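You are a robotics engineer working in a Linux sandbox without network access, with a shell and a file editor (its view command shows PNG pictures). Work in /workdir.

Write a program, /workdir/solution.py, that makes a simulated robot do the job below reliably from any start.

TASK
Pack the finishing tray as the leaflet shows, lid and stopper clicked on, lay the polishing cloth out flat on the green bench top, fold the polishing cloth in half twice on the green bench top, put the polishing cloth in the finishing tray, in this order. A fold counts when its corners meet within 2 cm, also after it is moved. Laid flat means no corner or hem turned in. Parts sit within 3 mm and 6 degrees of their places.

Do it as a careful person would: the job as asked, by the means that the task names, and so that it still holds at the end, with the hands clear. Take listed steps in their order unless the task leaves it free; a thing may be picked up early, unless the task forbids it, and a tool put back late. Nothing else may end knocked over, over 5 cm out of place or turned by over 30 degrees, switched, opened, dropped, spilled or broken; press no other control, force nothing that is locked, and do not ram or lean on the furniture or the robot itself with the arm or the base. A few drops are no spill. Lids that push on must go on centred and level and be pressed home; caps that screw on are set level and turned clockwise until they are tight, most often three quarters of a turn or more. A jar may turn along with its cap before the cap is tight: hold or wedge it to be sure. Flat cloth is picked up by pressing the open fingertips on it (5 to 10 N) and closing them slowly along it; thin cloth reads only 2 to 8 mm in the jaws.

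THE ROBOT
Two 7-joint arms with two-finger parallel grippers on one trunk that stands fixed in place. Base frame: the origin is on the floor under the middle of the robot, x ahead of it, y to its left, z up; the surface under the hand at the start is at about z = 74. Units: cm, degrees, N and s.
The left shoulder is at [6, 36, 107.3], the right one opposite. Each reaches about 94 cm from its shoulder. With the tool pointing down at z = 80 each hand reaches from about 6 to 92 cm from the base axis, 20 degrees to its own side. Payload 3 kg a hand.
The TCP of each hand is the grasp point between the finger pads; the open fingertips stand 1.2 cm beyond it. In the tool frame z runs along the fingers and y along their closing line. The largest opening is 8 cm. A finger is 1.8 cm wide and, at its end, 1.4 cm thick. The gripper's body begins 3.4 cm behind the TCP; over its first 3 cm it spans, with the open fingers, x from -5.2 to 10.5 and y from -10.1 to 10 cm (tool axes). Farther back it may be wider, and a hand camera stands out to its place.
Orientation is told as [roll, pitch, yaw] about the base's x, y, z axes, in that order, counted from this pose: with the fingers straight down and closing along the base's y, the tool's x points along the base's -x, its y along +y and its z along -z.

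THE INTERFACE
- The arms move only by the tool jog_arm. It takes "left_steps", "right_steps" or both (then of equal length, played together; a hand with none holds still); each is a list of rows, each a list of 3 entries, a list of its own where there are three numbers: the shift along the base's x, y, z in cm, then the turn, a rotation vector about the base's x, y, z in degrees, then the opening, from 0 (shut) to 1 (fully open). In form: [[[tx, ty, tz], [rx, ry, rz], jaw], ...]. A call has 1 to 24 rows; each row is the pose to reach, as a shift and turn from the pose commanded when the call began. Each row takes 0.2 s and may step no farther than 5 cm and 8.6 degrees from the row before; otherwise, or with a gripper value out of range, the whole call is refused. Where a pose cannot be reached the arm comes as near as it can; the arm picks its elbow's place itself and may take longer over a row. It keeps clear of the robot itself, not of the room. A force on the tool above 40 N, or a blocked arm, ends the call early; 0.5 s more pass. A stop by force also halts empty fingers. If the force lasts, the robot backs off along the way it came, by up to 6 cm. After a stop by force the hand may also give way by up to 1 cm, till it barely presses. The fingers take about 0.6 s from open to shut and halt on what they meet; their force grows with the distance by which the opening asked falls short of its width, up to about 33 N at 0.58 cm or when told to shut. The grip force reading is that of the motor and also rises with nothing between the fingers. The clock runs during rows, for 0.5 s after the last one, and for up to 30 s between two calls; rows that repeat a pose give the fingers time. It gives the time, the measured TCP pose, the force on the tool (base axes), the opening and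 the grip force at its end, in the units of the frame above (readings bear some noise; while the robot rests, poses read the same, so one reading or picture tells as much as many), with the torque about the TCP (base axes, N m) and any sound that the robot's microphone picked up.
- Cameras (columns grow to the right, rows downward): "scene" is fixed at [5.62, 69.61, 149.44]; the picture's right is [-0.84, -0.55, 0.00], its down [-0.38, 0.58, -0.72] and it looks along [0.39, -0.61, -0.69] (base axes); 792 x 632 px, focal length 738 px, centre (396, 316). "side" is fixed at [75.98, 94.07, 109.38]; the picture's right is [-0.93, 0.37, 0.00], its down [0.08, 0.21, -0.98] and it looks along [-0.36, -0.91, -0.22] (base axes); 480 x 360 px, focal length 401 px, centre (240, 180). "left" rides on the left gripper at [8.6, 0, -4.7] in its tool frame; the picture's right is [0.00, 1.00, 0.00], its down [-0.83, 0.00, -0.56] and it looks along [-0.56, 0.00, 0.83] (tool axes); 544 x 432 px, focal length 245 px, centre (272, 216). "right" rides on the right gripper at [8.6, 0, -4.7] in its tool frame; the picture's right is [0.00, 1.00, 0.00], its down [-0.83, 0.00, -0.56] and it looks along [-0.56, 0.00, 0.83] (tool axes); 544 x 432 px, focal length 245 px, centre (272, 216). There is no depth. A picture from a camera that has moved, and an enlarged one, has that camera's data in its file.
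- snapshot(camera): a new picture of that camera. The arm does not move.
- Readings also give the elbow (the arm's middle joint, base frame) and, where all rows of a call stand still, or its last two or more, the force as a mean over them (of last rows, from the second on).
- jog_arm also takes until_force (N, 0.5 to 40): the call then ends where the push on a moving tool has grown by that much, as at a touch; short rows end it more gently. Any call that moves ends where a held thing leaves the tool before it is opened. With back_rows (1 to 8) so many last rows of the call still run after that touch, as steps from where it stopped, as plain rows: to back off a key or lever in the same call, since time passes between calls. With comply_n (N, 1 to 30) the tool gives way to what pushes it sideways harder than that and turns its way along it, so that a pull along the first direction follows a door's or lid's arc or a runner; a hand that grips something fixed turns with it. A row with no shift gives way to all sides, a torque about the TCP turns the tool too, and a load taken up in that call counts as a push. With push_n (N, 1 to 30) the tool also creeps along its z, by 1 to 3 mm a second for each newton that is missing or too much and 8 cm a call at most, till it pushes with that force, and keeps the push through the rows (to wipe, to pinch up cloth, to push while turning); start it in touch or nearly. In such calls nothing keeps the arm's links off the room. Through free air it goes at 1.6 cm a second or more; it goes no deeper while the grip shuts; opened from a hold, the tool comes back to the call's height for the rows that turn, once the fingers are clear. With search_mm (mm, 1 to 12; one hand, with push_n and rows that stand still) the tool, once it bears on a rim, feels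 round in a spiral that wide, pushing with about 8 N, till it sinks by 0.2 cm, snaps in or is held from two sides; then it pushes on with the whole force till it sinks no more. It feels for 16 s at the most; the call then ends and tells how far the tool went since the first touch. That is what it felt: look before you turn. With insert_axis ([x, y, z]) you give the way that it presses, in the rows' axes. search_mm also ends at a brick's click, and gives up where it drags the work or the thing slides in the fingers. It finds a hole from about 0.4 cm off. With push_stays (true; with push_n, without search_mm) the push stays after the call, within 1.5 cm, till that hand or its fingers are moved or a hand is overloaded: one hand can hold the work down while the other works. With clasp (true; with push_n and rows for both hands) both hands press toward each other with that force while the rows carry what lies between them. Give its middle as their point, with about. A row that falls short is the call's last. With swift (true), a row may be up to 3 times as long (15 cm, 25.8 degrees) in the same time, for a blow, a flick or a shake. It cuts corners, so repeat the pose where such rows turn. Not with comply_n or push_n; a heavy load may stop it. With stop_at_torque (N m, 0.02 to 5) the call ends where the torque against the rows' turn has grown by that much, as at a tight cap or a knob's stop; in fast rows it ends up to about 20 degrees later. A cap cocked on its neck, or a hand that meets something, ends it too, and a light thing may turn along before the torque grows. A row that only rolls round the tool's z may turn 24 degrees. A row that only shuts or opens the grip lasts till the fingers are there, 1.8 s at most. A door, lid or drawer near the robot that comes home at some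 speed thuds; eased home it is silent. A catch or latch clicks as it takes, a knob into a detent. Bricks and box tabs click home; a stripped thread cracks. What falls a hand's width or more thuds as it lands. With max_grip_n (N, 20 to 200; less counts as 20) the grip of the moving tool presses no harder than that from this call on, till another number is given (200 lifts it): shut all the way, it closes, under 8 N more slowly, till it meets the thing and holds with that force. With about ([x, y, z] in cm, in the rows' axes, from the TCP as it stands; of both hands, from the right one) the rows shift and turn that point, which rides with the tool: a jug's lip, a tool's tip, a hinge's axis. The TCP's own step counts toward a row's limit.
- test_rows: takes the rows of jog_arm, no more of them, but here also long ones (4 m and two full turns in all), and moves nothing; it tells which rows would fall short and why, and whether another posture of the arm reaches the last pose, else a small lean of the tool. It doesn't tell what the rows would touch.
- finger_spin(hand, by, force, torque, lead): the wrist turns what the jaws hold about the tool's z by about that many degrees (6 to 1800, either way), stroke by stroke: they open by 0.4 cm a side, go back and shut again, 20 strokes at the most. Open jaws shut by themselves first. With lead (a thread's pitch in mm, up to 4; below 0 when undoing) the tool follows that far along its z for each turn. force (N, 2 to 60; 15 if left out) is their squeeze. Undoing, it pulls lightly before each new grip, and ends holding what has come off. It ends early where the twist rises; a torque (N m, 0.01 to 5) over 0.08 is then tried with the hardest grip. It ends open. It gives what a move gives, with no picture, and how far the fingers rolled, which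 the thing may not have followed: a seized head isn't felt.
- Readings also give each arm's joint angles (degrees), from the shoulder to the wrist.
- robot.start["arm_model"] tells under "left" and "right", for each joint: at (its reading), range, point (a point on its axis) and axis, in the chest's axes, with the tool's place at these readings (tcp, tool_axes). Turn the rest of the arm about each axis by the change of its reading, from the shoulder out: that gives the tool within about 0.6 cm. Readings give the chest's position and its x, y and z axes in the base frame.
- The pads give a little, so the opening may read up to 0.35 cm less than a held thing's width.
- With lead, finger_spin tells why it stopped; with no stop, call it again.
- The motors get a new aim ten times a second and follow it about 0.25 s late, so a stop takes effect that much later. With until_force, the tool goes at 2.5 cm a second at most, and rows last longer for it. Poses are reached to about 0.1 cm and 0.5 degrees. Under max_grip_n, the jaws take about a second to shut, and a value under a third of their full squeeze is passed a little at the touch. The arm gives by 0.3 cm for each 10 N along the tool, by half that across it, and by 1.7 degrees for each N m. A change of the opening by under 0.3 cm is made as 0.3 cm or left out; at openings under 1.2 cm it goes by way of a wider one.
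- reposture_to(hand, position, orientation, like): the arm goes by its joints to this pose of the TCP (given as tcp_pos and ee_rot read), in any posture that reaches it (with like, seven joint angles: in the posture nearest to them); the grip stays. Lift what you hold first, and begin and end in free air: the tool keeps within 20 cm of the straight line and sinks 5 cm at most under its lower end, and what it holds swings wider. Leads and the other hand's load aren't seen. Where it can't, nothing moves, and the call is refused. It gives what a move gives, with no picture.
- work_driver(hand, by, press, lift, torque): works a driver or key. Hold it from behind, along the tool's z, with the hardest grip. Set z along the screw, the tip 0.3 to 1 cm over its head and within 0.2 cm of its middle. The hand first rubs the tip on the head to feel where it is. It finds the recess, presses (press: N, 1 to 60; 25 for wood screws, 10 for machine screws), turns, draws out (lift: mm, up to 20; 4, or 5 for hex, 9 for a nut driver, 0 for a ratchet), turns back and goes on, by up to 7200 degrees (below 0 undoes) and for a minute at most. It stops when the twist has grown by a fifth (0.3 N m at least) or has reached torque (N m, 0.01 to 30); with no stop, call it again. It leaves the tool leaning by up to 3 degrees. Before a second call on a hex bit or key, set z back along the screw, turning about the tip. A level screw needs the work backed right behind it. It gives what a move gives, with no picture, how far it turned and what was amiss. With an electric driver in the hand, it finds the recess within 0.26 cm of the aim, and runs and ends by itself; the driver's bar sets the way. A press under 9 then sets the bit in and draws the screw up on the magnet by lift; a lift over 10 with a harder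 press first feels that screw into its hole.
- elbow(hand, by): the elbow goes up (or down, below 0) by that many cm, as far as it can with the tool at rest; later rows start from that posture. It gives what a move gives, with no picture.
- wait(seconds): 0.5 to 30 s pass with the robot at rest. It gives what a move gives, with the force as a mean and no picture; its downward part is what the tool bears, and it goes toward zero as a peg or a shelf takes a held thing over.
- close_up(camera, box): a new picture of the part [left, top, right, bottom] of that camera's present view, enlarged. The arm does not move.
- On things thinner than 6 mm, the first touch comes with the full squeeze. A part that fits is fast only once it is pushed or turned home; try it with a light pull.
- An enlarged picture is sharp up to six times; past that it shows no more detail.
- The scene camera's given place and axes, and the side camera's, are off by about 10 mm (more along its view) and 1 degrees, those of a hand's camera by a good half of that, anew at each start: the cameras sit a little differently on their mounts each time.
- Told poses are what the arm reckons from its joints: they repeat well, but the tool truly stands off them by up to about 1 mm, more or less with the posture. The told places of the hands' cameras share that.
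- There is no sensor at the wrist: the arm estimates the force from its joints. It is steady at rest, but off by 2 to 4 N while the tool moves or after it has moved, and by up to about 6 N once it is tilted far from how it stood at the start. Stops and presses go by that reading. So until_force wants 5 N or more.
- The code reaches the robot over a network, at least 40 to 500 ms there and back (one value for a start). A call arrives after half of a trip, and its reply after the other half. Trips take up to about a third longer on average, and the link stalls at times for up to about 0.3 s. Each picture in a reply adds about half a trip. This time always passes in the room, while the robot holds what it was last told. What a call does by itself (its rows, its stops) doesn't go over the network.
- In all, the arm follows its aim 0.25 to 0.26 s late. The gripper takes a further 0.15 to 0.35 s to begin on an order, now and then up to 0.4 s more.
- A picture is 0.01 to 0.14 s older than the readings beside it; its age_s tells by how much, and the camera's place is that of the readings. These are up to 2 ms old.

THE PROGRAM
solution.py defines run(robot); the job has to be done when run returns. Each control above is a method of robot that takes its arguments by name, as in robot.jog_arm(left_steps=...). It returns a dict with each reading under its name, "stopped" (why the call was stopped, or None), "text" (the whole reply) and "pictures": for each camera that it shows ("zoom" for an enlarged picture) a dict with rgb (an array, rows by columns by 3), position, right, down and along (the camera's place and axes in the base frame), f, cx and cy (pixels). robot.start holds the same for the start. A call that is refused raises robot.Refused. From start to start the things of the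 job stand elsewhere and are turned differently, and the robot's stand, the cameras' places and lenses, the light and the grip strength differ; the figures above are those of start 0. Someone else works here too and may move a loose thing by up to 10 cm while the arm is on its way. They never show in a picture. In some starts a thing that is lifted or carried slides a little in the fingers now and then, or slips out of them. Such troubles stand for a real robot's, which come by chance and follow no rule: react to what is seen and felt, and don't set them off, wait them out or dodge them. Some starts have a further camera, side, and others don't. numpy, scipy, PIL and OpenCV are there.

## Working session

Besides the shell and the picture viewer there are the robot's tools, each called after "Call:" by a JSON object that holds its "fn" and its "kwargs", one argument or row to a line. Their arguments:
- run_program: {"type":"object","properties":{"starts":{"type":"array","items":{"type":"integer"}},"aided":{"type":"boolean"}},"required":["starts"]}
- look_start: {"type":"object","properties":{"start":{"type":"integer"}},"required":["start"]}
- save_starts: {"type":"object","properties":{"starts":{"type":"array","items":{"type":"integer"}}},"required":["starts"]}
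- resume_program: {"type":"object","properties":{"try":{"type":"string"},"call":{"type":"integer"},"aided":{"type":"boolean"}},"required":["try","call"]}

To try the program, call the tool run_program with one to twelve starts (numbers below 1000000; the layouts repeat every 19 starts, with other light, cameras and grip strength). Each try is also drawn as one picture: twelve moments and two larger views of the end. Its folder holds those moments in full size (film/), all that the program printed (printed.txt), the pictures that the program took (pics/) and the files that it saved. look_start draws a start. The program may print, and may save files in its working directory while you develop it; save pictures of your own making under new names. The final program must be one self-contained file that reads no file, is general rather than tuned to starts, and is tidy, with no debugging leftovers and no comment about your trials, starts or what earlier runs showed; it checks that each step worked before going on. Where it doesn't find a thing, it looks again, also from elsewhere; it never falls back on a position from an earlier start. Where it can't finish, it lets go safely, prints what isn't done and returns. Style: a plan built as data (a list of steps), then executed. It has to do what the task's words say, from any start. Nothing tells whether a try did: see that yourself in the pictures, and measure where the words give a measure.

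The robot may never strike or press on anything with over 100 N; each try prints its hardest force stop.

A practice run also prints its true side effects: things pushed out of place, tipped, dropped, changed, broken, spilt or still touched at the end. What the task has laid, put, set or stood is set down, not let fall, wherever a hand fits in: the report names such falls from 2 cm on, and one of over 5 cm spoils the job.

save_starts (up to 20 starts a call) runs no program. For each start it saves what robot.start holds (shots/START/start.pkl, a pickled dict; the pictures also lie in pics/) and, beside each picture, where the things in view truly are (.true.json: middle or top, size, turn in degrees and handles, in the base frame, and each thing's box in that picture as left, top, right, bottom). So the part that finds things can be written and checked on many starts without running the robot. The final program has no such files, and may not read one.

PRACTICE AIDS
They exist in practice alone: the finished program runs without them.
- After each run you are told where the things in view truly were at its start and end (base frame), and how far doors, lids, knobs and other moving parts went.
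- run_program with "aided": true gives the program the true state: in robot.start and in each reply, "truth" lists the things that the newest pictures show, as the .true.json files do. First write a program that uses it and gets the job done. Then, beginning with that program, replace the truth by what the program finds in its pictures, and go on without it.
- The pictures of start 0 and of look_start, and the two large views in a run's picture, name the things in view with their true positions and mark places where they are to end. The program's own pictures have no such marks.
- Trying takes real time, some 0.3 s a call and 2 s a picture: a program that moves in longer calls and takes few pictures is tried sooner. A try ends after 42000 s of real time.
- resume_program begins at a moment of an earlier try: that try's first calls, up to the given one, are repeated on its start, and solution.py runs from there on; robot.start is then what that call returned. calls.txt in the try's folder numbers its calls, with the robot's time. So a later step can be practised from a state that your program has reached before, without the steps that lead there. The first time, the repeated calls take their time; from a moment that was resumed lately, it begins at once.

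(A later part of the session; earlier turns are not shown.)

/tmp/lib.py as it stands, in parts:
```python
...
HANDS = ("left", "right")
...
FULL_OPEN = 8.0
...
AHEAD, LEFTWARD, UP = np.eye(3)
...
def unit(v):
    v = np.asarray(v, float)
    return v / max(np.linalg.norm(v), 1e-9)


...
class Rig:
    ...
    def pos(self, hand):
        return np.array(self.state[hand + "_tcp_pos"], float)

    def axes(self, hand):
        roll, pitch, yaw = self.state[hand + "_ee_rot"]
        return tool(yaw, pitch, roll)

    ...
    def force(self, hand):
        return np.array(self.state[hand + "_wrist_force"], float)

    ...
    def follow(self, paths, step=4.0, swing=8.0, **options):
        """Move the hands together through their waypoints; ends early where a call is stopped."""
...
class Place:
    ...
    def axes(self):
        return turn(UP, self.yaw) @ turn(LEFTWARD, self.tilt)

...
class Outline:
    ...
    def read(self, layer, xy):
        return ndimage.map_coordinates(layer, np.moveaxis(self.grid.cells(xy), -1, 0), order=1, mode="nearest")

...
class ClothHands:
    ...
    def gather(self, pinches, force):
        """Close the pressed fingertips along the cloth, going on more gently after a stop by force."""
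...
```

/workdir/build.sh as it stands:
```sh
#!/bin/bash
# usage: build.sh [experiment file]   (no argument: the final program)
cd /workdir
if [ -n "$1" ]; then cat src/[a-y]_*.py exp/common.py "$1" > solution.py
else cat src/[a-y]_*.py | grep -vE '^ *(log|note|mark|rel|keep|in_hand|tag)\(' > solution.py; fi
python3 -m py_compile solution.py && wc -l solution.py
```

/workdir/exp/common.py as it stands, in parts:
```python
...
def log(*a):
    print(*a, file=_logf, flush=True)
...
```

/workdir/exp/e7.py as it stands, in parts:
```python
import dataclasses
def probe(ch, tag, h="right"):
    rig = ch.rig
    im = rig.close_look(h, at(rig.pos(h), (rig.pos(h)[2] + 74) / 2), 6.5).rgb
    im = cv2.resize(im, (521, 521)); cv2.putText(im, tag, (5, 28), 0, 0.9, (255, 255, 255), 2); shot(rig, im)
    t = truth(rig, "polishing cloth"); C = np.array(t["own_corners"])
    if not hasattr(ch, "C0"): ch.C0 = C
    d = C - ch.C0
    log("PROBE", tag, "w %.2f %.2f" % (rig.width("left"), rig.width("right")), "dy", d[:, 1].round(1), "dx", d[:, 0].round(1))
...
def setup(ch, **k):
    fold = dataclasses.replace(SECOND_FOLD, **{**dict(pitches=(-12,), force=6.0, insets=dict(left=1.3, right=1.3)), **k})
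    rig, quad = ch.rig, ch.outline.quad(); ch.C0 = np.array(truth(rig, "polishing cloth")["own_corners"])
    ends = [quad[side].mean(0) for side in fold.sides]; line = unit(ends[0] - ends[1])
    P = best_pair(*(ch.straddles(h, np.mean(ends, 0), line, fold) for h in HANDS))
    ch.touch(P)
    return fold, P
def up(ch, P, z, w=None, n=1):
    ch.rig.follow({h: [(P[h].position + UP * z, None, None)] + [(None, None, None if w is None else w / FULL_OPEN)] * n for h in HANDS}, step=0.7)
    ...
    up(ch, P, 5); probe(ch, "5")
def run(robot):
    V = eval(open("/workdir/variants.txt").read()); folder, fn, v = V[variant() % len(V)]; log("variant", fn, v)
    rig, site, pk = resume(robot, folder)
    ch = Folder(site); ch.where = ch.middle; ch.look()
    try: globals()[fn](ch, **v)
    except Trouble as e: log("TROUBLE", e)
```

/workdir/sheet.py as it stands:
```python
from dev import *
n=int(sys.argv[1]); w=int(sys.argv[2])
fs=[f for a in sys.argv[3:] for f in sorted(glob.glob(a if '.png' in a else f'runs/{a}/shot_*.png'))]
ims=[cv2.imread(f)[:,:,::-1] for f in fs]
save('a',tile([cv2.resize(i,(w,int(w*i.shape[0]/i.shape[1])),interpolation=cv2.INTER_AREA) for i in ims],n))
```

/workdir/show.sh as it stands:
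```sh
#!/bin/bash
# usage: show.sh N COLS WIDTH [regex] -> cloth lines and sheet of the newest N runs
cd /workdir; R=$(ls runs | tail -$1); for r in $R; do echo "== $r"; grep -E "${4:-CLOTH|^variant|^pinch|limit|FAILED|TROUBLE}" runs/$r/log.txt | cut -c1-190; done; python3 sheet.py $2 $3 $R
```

View /workdir/v/a.png

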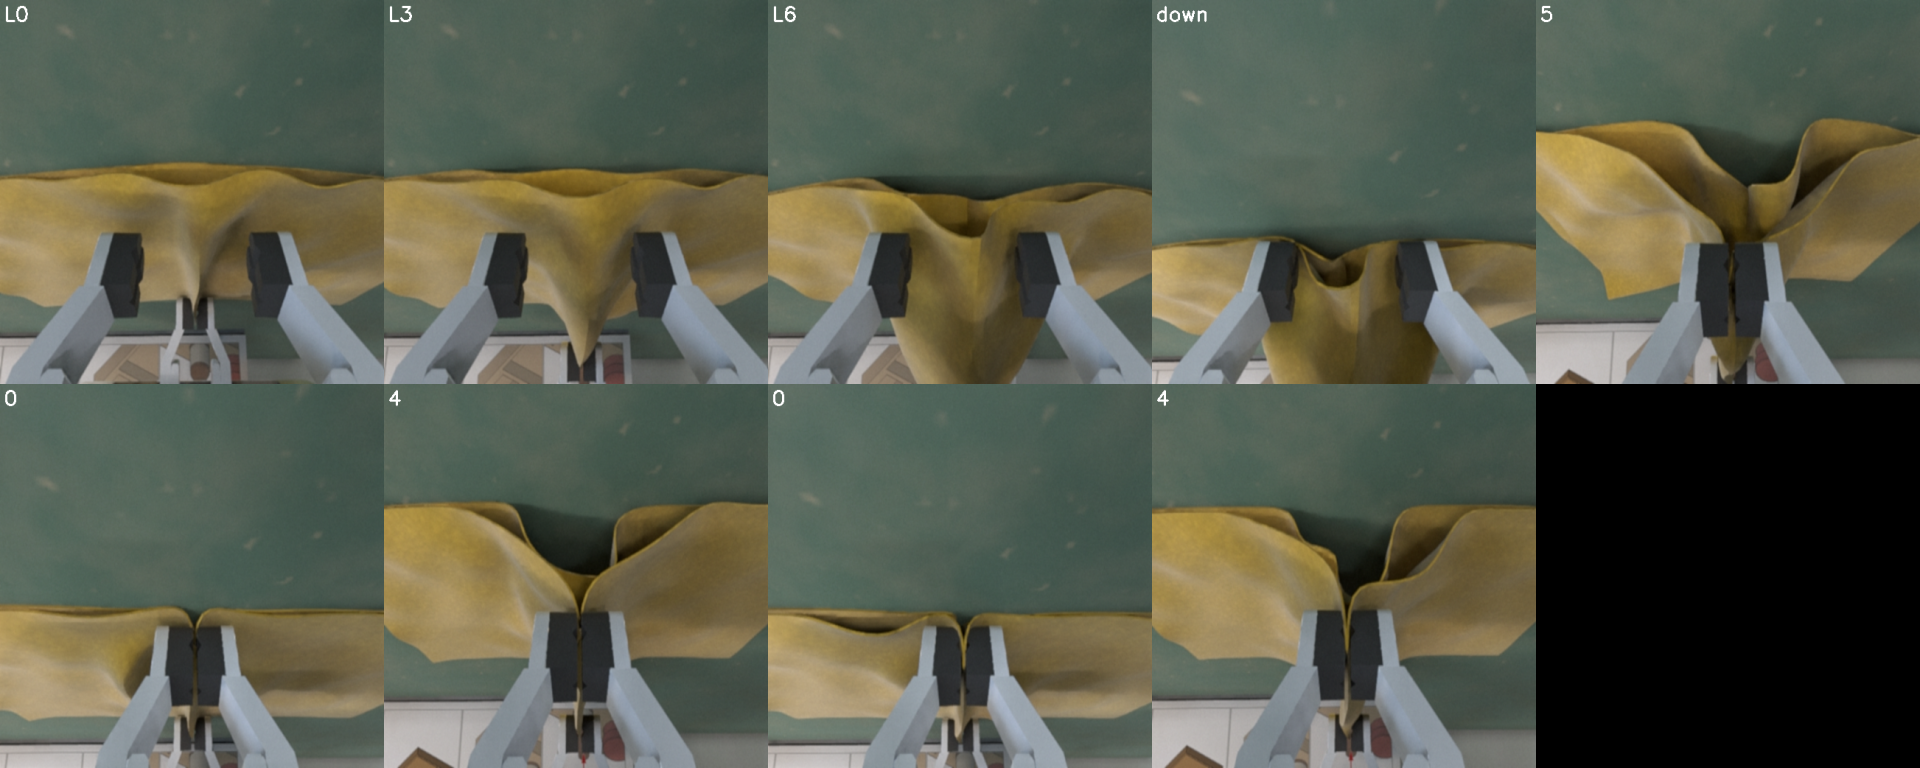

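```bash
cd /workdir && python3 - <<'EOF'
s=open('exp/e7.py').read()
s=s.replace("def run(robot):",'''def steps(ch, ws=(3.4, 2.4, 1.5, 0.8, 0), **k):
    fold, P = setup(ch, **k); rig = ch.rig; w0 = fold.opening
    for w in ws:
        rig.follow({h: [(rig.pos(h) + 0.02 * (i % 2) * rig.axes(h)[:, 0], None, x / FULL_OPEN) for i, x in enumerate(np.r_[w0, w0, np.linspace(w0, w, int((w0 - w) / 0.33) + 1), w, w])] for h in HANDS}, push_n=fold.force, push_stays=True)
        w0 = w; probe(ch, "w%.1f" % w, r=3.6); log("z", rig.pos("right") - P["right"].position, rig.force("right"))
    up(ch, P, 3); probe(ch, "3", r=4.5)
def run(robot):''').replace('h="right"):','h="right", r=6.5):').replace("/ 2), 6.5)","/ 2), r)")
open('exp/e7.py','w').write(s)
EOF
./build.sh exp/e7.py && echo 0 > variant.txt && cat > variants.txt <<'EOF'
[('095_start4','steps',dict(opening=4.4,insets=dict(left=1.0,right=1.3))),
('095_start4','steps',dict(opening=4.4,pitches=(0,-4,-8,-12),force=4.0,insets=dict(left=0.8,right=0.9)))]
EOF
```

```text
2389 solution.py
```

Call:
{"fn": "resume_program", "kwargs": {
  "try": "115_start4",
  "call": 322,
  "aided": true
}}

```text
start 4: the program ran to its end; ended at 668 s after 25 calls; force stops 0; side effects: polishing cloth is still touched; picture: runs/116_start4/film.png
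truly, at the start (base frame, cm): wax tin middle [46.9, 28.8, 76.0], turned 95.0 degrees; teak oil bottle middle [62.5, 27.2, 78.1], turned 109.0 degrees; cork rubbing block middle [50.4, 2.7, 75.8], turned -119.0 degrees; wax tin lid middle [39.9, 18.5, 74.6], turned -78.0 degrees; bottle stopper middle [55.4, 25.5, 75.2], turned 103.0 degrees; polishing cloth middle [75.5, 12.7, 75.8], its own corners [[68.7, 18.2, 74.1], [64.8, 8.3, 74.3], [86.6, 14.8, 74.3], [83.4, 20.5, 74.1]], 25% lying open; green bench top top [63.5, -15.0, 74.0], turned -90.0 degrees; finishing tray top [48.5, -48.0, 74.6], turned -90.0 degrees; leaflet middle [80.6, -20.0, 87.3], turned -88.0 degrees; finishing tray middle [52.0, -48.0, 75.4], turned -90.0 degrees
truly, at the end (base frame, cm): wax tin middle [63.2, -40.5, 77.2], turned 117.0 degrees; teak oil bottle middle [63.2, -48.3, 79.3], turned 75.0 degrees; cork rubbing block middle [63.1, -55.6, 77.0], turned -90.0 degrees; wax tin lid middle [63.2, -40.5, 79.0], turned -116.0 degrees; bottle stopper middle [63.2, -48.3, 83.4], turned 73.0 degrees; polishing cloth middle [50.6, -5.8, 74.8], its own corners [[42.5, 8.5, 74.1], [43.3, -20.3, 74.5], [43.9, -21.8, 74.1], [43.3, 9.8, 74.1]], 45% lying open; green bench top top [63.5, -15.0, 74.0], turned -90.0 degrees; finishing tray top [48.5, -48.0, 74.6], turned -90.0 degrees; leaflet middle [80.6, -20.0, 87.3], turned -88.0 degrees; finishing tray middle [52.0, -48.0, 75.4], turned -90.0 degrees
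```

Call:
{"fn": "resume_program", "kwargs": {
  "try": "115_start4",
  "call": 322,
  "aided": true
}}

```text
start 4: the program ran to its end; ended at 668 s after 25 calls; force stops 0; side effects: polishing cloth is still touched; picture: runs/117_start4/film.png
truly, at the start (base frame, cm): wax tin middle [46.9, 28.8, 76.0], turned 95.0 degrees; teak oil bottle middle [62.5, 27.2, 78.1], turned 109.0 degrees; cork rubbing block middle [50.4, 2.7, 75.8], turned -119.0 degrees; wax tin lid middle [39.9, 18.5, 74.6], turned -78.0 degrees; bottle stopper middle [55.4, 25.5, 75.2], turned 103.0 degrees; polishing cloth middle [75.5, 12.7, 75.8], its own corners [[68.7, 18.2, 74.1], [64.8, 8.3, 74.3], [86.6, 14.8, 74.3], [83.4, 20.5, 74.1]], 25% lying open; green bench top top [63.5, -15.0, 74.0], turned -90.0 degrees; finishing tray top [48.5, -48.0, 74.6], turned -90.0 degrees; leaflet middle [80.6, -20.0, 87.3], turned -88.0 degrees; finishing tray middle [52.0, -48.0, 75.4], turned -90.0 degrees
truly, at the end (base frame, cm): wax tin middle [63.2, -40.5, 77.2], turned 117.0 degrees; teak oil bottle middle [63.2, -48.3, 79.3], turned 75.0 degrees; cork rubbing block middle [63.1, -55.6, 77.0], turned -90.0 degrees; wax tin lid middle [63.2, -40.5, 79.0], turned -116.0 degrees; bottle stopper middle [63.2, -48.3, 83.4], turned 73.0 degrees; polishing cloth middle [50.5, -5.8, 74.8], its own corners [[42.5, 8.2, 74.1], [43.0, -20.2, 74.5], [43.0, -20.9, 74.1], [43.2, 9.7, 74.1]], 45% lying open; green bench top top [63.5, -15.0, 74.0], turned -90.0 degrees; finishing tray top [48.5, -48.0, 74.6], turned -90.0 degrees; leaflet middle [80.6, -20.0, 87.3], turned -88.0 degrees; finishing tray middle [52.0, -48.0, 75.4], turned -90.0 degrees
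```

```bash
cd /workdir && rm runs/11[67]_start4/shot_01.png; ./show.sh 2 6 320 "PROBE|variant|TROUBLE|limit|^z|poses"
```

```text
== 116_start4
variant steps {'opening': 4.4, 'insets': {'left': 1.0, 'right': 1.3}}
poses [('left', array([58.2, -5.7, 75.5]), -180, array([-0.21, -0.  , -0.98])), ('right', array([43.4, -5.8, 75.5]), 0, array([ 0.21,  0.  , -0.98]))]
PROBE w3.4 w 3.22 3.25 dy [-0.5  0.6  0.6 -0.5] dx [ 0.1 -0.1 -0.2  0.1]
z [0.11 0.06 0.09] [-1.1  0.5  7.4]
PROBE w2.4 w 2.41 2.30 dy [-0.9  1.   0.9 -0.8] dx [0.3 0.1 0.1 0.3]
z [0.06 0.02 0.1 ] [-0.6  2.3  4. ]
PROBE w1.5 w 1.34 1.37 dy [-1.3  1.4  1.  -0.9] dx [0.3 0.1 0.3 0.6]
z [0.07 0.01 0.09] [-0.8  0.6  6.8]
PROBE w0.8 w 0.81 0.73 dy [-1.6  1.8  1.1 -0.9] dx [0.4 0.  0.5 0.8]
z [0.05 0.06 0.09] [-0.8  0.9  4.6]
PROBE w0.0 w 0.25 0.20 dy [-1.7  2.   1.1 -0.9] dx [0.4 0.1 0.7 0.9]
z [0.06 0.05 0.07] [-2.5 -0.1  9.7]
PROBE 3 w 0.25 0.20 dy [-2.2  1.9  1.  -1.2] dx [0.1 1.  1.6 0.8]
== 117_start4
variant steps {'opening': 4.4, 'pitches': (0, -4, -8, -12), 'force': 4.0, 'insets': {'left': 0.8, 'right': 0.9}}
poses [('left', array([58.3, -5.8, 75.4]), -180, array([-0.14, -0.  , -0.99])), ('right', array([43. , -6. , 75.5]), 0, array([ 0.21,  0.  , -0.98]))]
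PROBE w3.4 w 3.30 3.22 dy [-0.5  0.6  0.6 -0.5] dx [ 0.1 -0.1 -0.1  0.1]
z [0.02 0.06 0.06] [-0.3  1.   3.5]
PROBE w2.4 w 2.21 2.27 dy [-0.9  1.   1.1 -0.8] dx [ 0.2  0.  -0.1  0.2]
z [-0.02  0.01  0.06] [-0.4  0.9  3.4]
PROBE w1.5 w 1.34 1.43 dy [-1.3  1.4  1.5 -1. ] dx [ 0.3  0.  -0.1  0.3]
z [-0.01 -0.04  0.04] [-0.3  0.7  4.2]
PROBE w0.8 w 0.84 0.84 dy [-1.6  1.8  1.8 -1. ] dx [ 0.4  0.  -0.1  0.6]
z [-0.01  0.06  0.05] [-1.   1.8  4.4]
PROBE w0.0 w 0.25 0.20 dy [-1.6  1.9  1.8 -1. ] dx [0.4 0.1 0.  0.8]
z [-0.03  0.06  0.06] [-0.7  1.2  2.4]
PROBE 3 w 0.22 0.20 dy [-2.5  2.   1.9 -1.3] dx [0.1 0.7 0.7 0.7]
```

View /workdir/v/a.png

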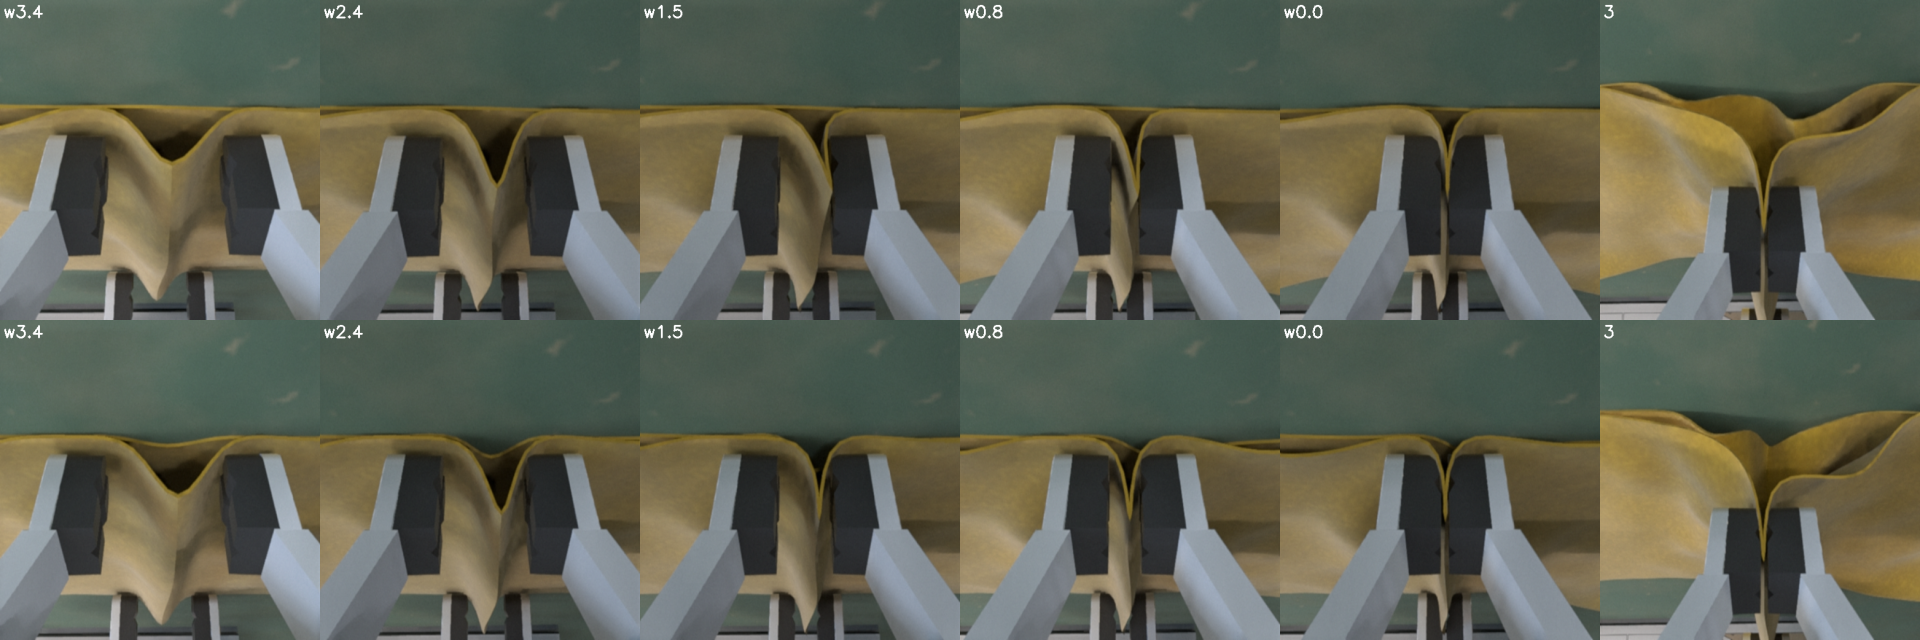

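```bash
cd /workdir && ls runs/108_start4/pics runs/113_start4/pics runs/112_start4/pics | grep png | tr '\n' ' '; python3 - <<'EOF'
import cv2,glob,numpy as np
def g(r,pat,k): return cv2.imread(sorted(glob.glob('/workdir/runs/%s/pics/*%s*.png'%(r,pat)))[k])
ims=[g('108_start4','zoom',0),g('108_start4','zoom',1),g('108_start4','zoom',3),g('113_start4','zoom',2),g('113_start4','zoom',3),cv2.imread('/workdir/runs/112_start4/shot_05.png')]
ims=[cv2.resize(i,(640,510)) for i in ims]
ims=[np.clip(i.astype(float)*1.5-20,0,255).astype(np.uint8) for i in ims]
cv2.imwrite('/workdir/v/a.png',np.vstack([np.hstack(ims[:3]),np.hstack(ims[3:])]))
EOF
```

```text
367_right.png 370_left.png 371_right.png 373_left.png 374_right.png 382_zoom.png 384_zoom.png 389_zoom.png 391_zoom.png 367_right.png 370_left.png 371_right.png 373_left.png 374_right.png 387_right.png 394_left.png 395_right.png 397_left.png 398_right.png 401_right.png 408_right.png 412_right.png 367_right.png 370_left.png 371_right.png 373_left.png 374_right.png 383_zoom.png 385_zoom.png 387_zoom.png 390_zoom.png 393_zoom.png 
```

View /workdir/v/a.png

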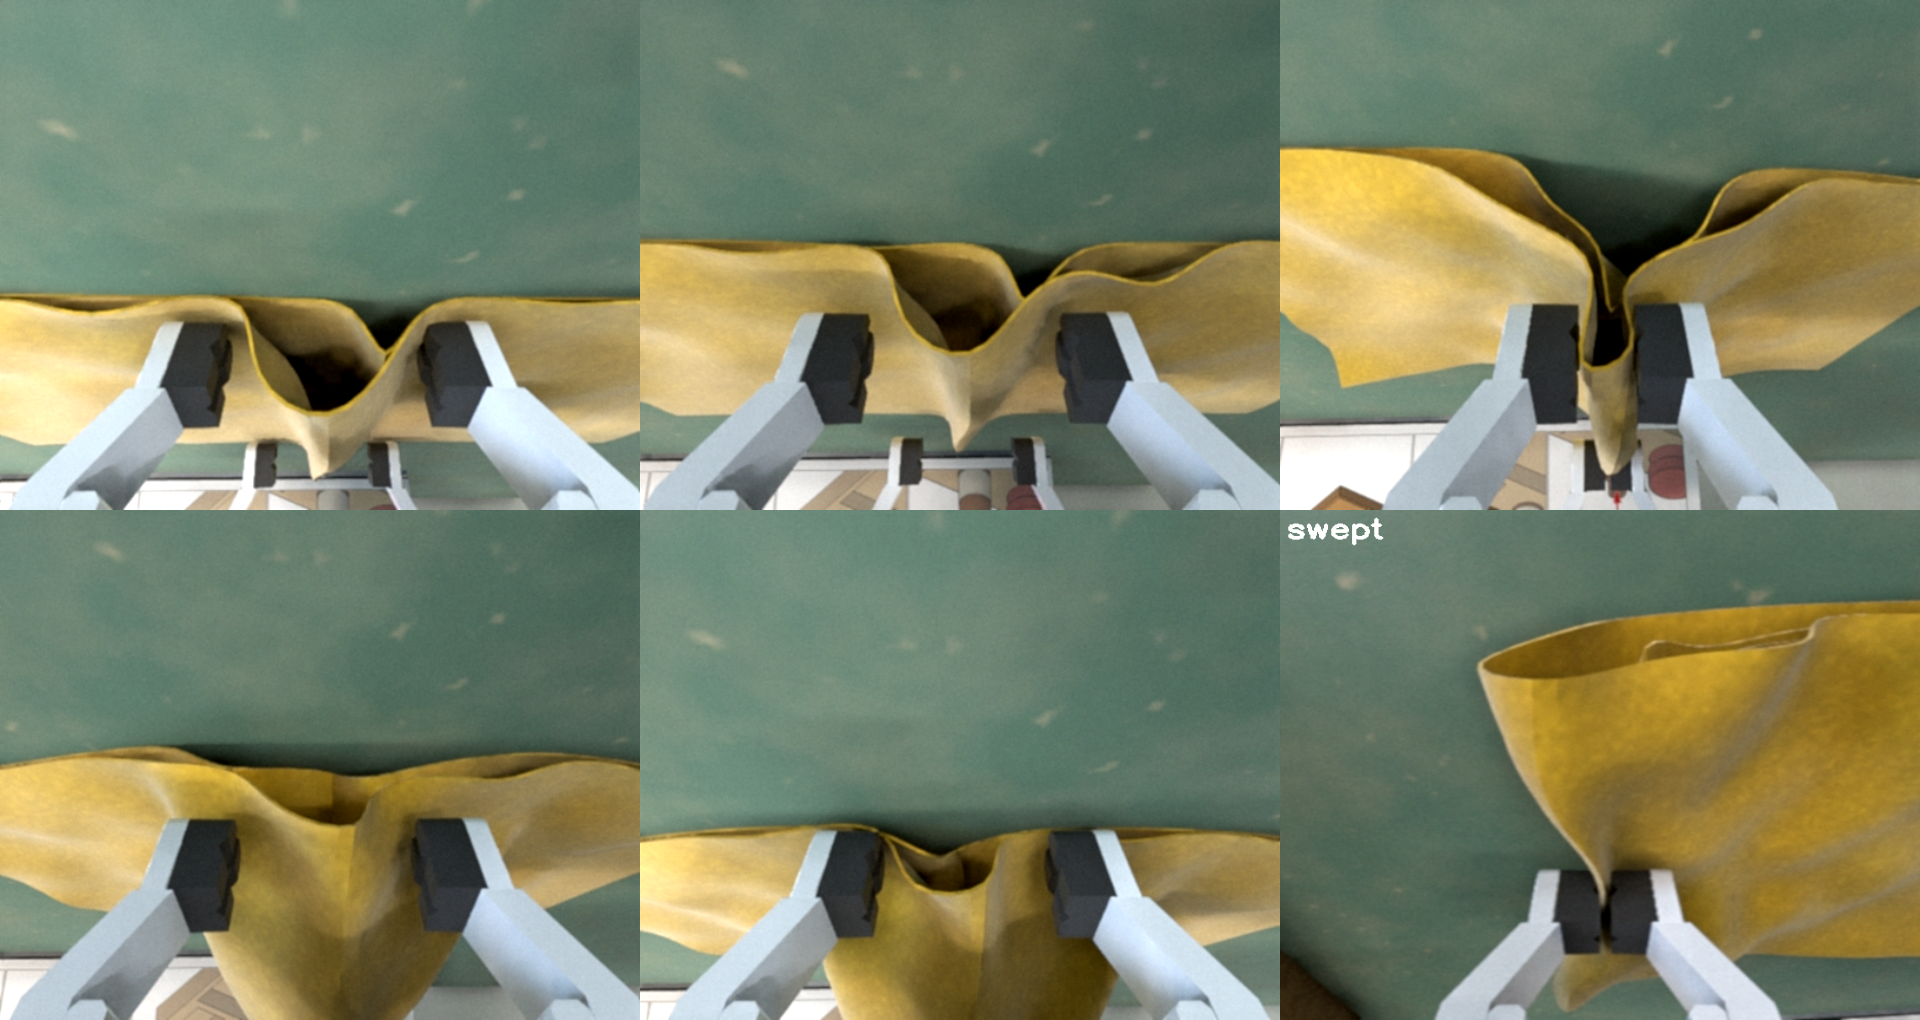

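```bash
cd /workdir && python3 - <<'EOF'
s=open('exp/e7.py').read()
s=s.replace("def run(robot):",'''def taut(ch, high=6, extra=0.0, ws=(3.0, 1.5, 0), **k):
    fold, P = setup(ch, **k); rig = ch.rig; h = "right"
    rig.follow({h: [(None, None, None)] * 4}, push_n=fold.force, push_stays=True)
    ch.gather({"left": P["left"]}, fold.force)
    span = P["left"].position - P["right"].position; L = np.linalg.norm(span) - 1.0
    rig.follow({"left": [(P["left"].position + UP * z + unit(span) * (np.sqrt((L + extra * z / high) ** 2 - z * z) - L), None, None) for z in np.linspace(0, high, 8)[1:]]}, step=0.7)
    probe(ch, "taut", r=3.6); log("z", rig.force("left"), rig.force("right")); w0 = fold.opening
    for w in ws:
        rig.follow({h: [(rig.pos(h) + 0.02 * (i % 2) * rig.axes(h)[:, 0], None, x / FULL_OPEN) for i, x in enumerate(np.r_[w0, w0, np.linspace(w0, w, int((w0 - w) / 0.33) + 1), w, w])]}, push_n=fold.force, push_stays=True)
        w0 = w; probe(ch, "w%.1f" % w, r=3.6)
    up(ch, P, 8); probe(ch, "8", r=6.5)
def run(robot):''')
open('exp/e7.py','w').write(s)
EOF
./build.sh exp/e7.py && echo 0 > variant.txt && cat > variants.txt <<'EOF'
[('095_start4','taut',dict(high=4,opening=4.6,insets=dict(left=0.8,right=1.3))),
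('095_start4','taut',dict(high=7,opening=4.6,insets=dict(left=0.8,right=1.0)))]
EOF
cat > sheet.py <<'EOF'
import cv2,glob,sys,numpy as np,os
cols,w=int(sys.argv[1]),int(sys.argv[2]); ims=[]
for r in sys.argv[3:]:
    fs=sorted(glob.glob('/workdir/runs/%s/shot_*.png'%r))[int(os.environ.get('SKIP',0)):]
    ims+=[cv2.resize(cv2.imread(f),(w,w),interpolation=cv2.INTER_AREA) for f in fs]
    if os.environ.get('ROWS'): ims+=[np.zeros((w,w,3),np.uint8)]*(-len(ims)%cols)
ims+=[np.zeros((w,w,3),np.uint8)]*(-len(ims)%cols)
cv2.imwrite('/workdir/v/a.png',np.vstack([np.hstack(ims[i:i+cols]) for i in range(0,len(ims),cols)]))
EOF
```

```text
2400 solution.py
```

Call:
{"fn": "resume_program", "kwargs": {
  "try": "117_start4",
  "call": 322,
  "aided": true
}}

```text
start 4: the program ran to its end; ended at 676 s after 25 calls; force stops 0; side effects: polishing cloth is still touched; picture: runs/118_start4/film.png
truly, at the start (base frame, cm): wax tin middle [46.9, 28.8, 76.0], turned 95.0 degrees; teak oil bottle middle [62.5, 27.2, 78.1], turned 109.0 degrees; cork rubbing block middle [50.4, 2.7, 75.8], turned -119.0 degrees; wax tin lid middle [39.9, 18.5, 74.6], turned -78.0 degrees; bottle stopper middle [55.4, 25.5, 75.2], turned 103.0 degrees; polishing cloth middle [75.5, 12.7, 75.8], its own corners [[68.7, 18.2, 74.1], [64.8, 8.3, 74.3], [86.6, 14.8, 74.3], [83.4, 20.5, 74.1]], 25% lying open; green bench top top [63.5, -15.0, 74.0], turned -90.0 degrees; finishing tray top [48.5, -48.0, 74.6], turned -90.0 degrees; leaflet middle [80.6, -20.0, 87.3], turned -88.0 degrees; finishing tray middle [52.0, -48.0, 75.4], turned -90.0 degrees
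truly, at the end (base frame, cm): wax tin middle [63.2, -40.5, 77.2], turned 117.0 degrees; teak oil bottle middle [63.2, -48.3, 79.3], turned 75.0 degrees; cork rubbing block middle [63.1, -55.6, 77.0], turned -90.0 degrees; wax tin lid middle [63.2, -40.5, 79.0], turned -116.0 degrees; bottle stopper middle [63.2, -48.3, 83.4], turned 73.0 degrees; polishing cloth middle [50.3, -6.1, 77.0], its own corners [[42.4, 4.4, 74.2], [43.0, -16.8, 74.5], [43.0, -17.4, 74.1], [42.4, 4.7, 74.1]], 32% lying open; green bench top top [63.5, -15.0, 74.0], turned -90.0 degrees; finishing tray top [48.5, -48.0, 74.6], turned -90.0 degrees; leaflet middle [80.6, -20.0, 87.3], turned -88.0 degrees; finishing tray middle [52.0, -48.0, 75.4], turned -90.0 degrees
```

Call:
{"fn": "resume_program", "kwargs": {
  "try": "117_start4",
  "call": 322,
  "aided": true
}}

```text
start 4: the program ran to its end; ended at 681 s after 25 calls; force stops 0; side effects: polishing cloth is still touched; picture: runs/119_start4/film.png
truly, at the start (base frame, cm): wax tin middle [46.9, 28.8, 76.0], turned 95.0 degrees; teak oil bottle middle [62.5, 27.2, 78.1], turned 109.0 degrees; cork rubbing block middle [50.4, 2.7, 75.8], turned -119.0 degrees; wax tin lid middle [39.9, 18.5, 74.6], turned -78.0 degrees; bottle stopper middle [55.4, 25.5, 75.2], turned 103.0 degrees; polishing cloth middle [75.5, 12.7, 75.8], its own corners [[68.7, 18.2, 74.1], [64.8, 8.3, 74.3], [86.6, 14.8, 74.3], [83.4, 20.5, 74.1]], 25% lying open; green bench top top [63.5, -15.0, 74.0], turned -90.0 degrees; finishing tray top [48.5, -48.0, 74.6], turned -90.0 degrees; leaflet middle [80.6, -20.0, 87.3], turned -88.0 degrees; finishing tray middle [52.0, -48.0, 75.4], turned -90.0 degrees
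truly, at the end (base frame, cm): wax tin middle [63.2, -40.5, 77.2], turned 117.0 degrees; teak oil bottle middle [63.2, -48.3, 79.3], turned 75.0 degrees; cork rubbing block middle [63.1, -55.6, 77.0], turned -90.0 degrees; wax tin lid middle [63.2, -40.5, 79.0], turned -116.0 degrees; bottle stopper middle [63.2, -48.3, 83.4], turned 73.0 degrees; polishing cloth middle [50.3, -5.9, 77.1], its own corners [[43.2, 4.9, 74.1], [43.1, -16.3, 74.5], [43.2, -17.1, 74.1], [43.3, 5.2, 74.1]], 31% lying open; green bench top top [63.5, -15.0, 74.0], turned -90.0 degrees; finishing tray top [48.5, -48.0, 74.6], turned -90.0 degrees; leaflet middle [80.6, -20.0, 87.3], turned -88.0 degrees; finishing tray middle [52.0, -48.0, 75.4], turned -90.0 degrees
```

```bash
cd /workdir && SKIP=1 ./show.sh 2 5 340 "PROBE|variant|TROUBLE|limit|^z"
```

```text
== 118_start4
variant taut {'high': 4, 'opening': 4.6, 'insets': {'left': 0.8, 'right': 1.3}}
PROBE taut w 0.25 4.59 dy [-0.2  0.2  0.2 -0.2] dx [2.  2.4 2.4 1.9]
z [-0.7  1.5 -2.4] [-0.3  1.   6.1]
PROBE w3.0 w 0.25 3.02 dy [-0.9  1.   1.  -0.9] dx [1.5 1.9 1.8 1.5]
PROBE w1.5 w 0.25 1.51 dy [-1.6  1.6  1.7 -1.6] dx [1.  1.4 1.3 0.9]
PROBE w0.0 w 0.25 0.39 dy [-1.9  1.8  1.8 -1.9] dx [0.7 1.3 1.3 0.6]
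PROBE 8 w 0.25 0.39 dy [-6.3  5.4  5.4 -6.3] dx [ 0.   0.7  0.7 -0.1]
== 119_start4
variant taut {'high': 7, 'opening': 4.6, 'insets': {'left': 0.8, 'right': 1.0}}
PROBE taut w 0.39 4.59 dy [-0.4  0.3  0.3 -0.4] dx [3.  2.9 2.9 3.1]
z [ 0.5  0.7 -0.5] [-2.2  0.   6.2]
PROBE w3.0 w 0.36 3.08 dy [-1.1  1.   1.1 -1.1] dx [2.6 2.7 2.7 2.7]
PROBE w1.5 w 0.36 1.37 dy [-1.8  1.7  1.8 -1.7] dx [2.2 2.2 2.2 2.2]
PROBE w0.0 w 0.36 0.42 dy [-2.   1.9  2.  -2. ] dx [1.9 2.1 2.1 2. ]
PROBE 8 w 0.39 0.42 dy [-5.8  5.9  5.7 -5.8] dx [0.8 0.8 0.9 0.8]
```

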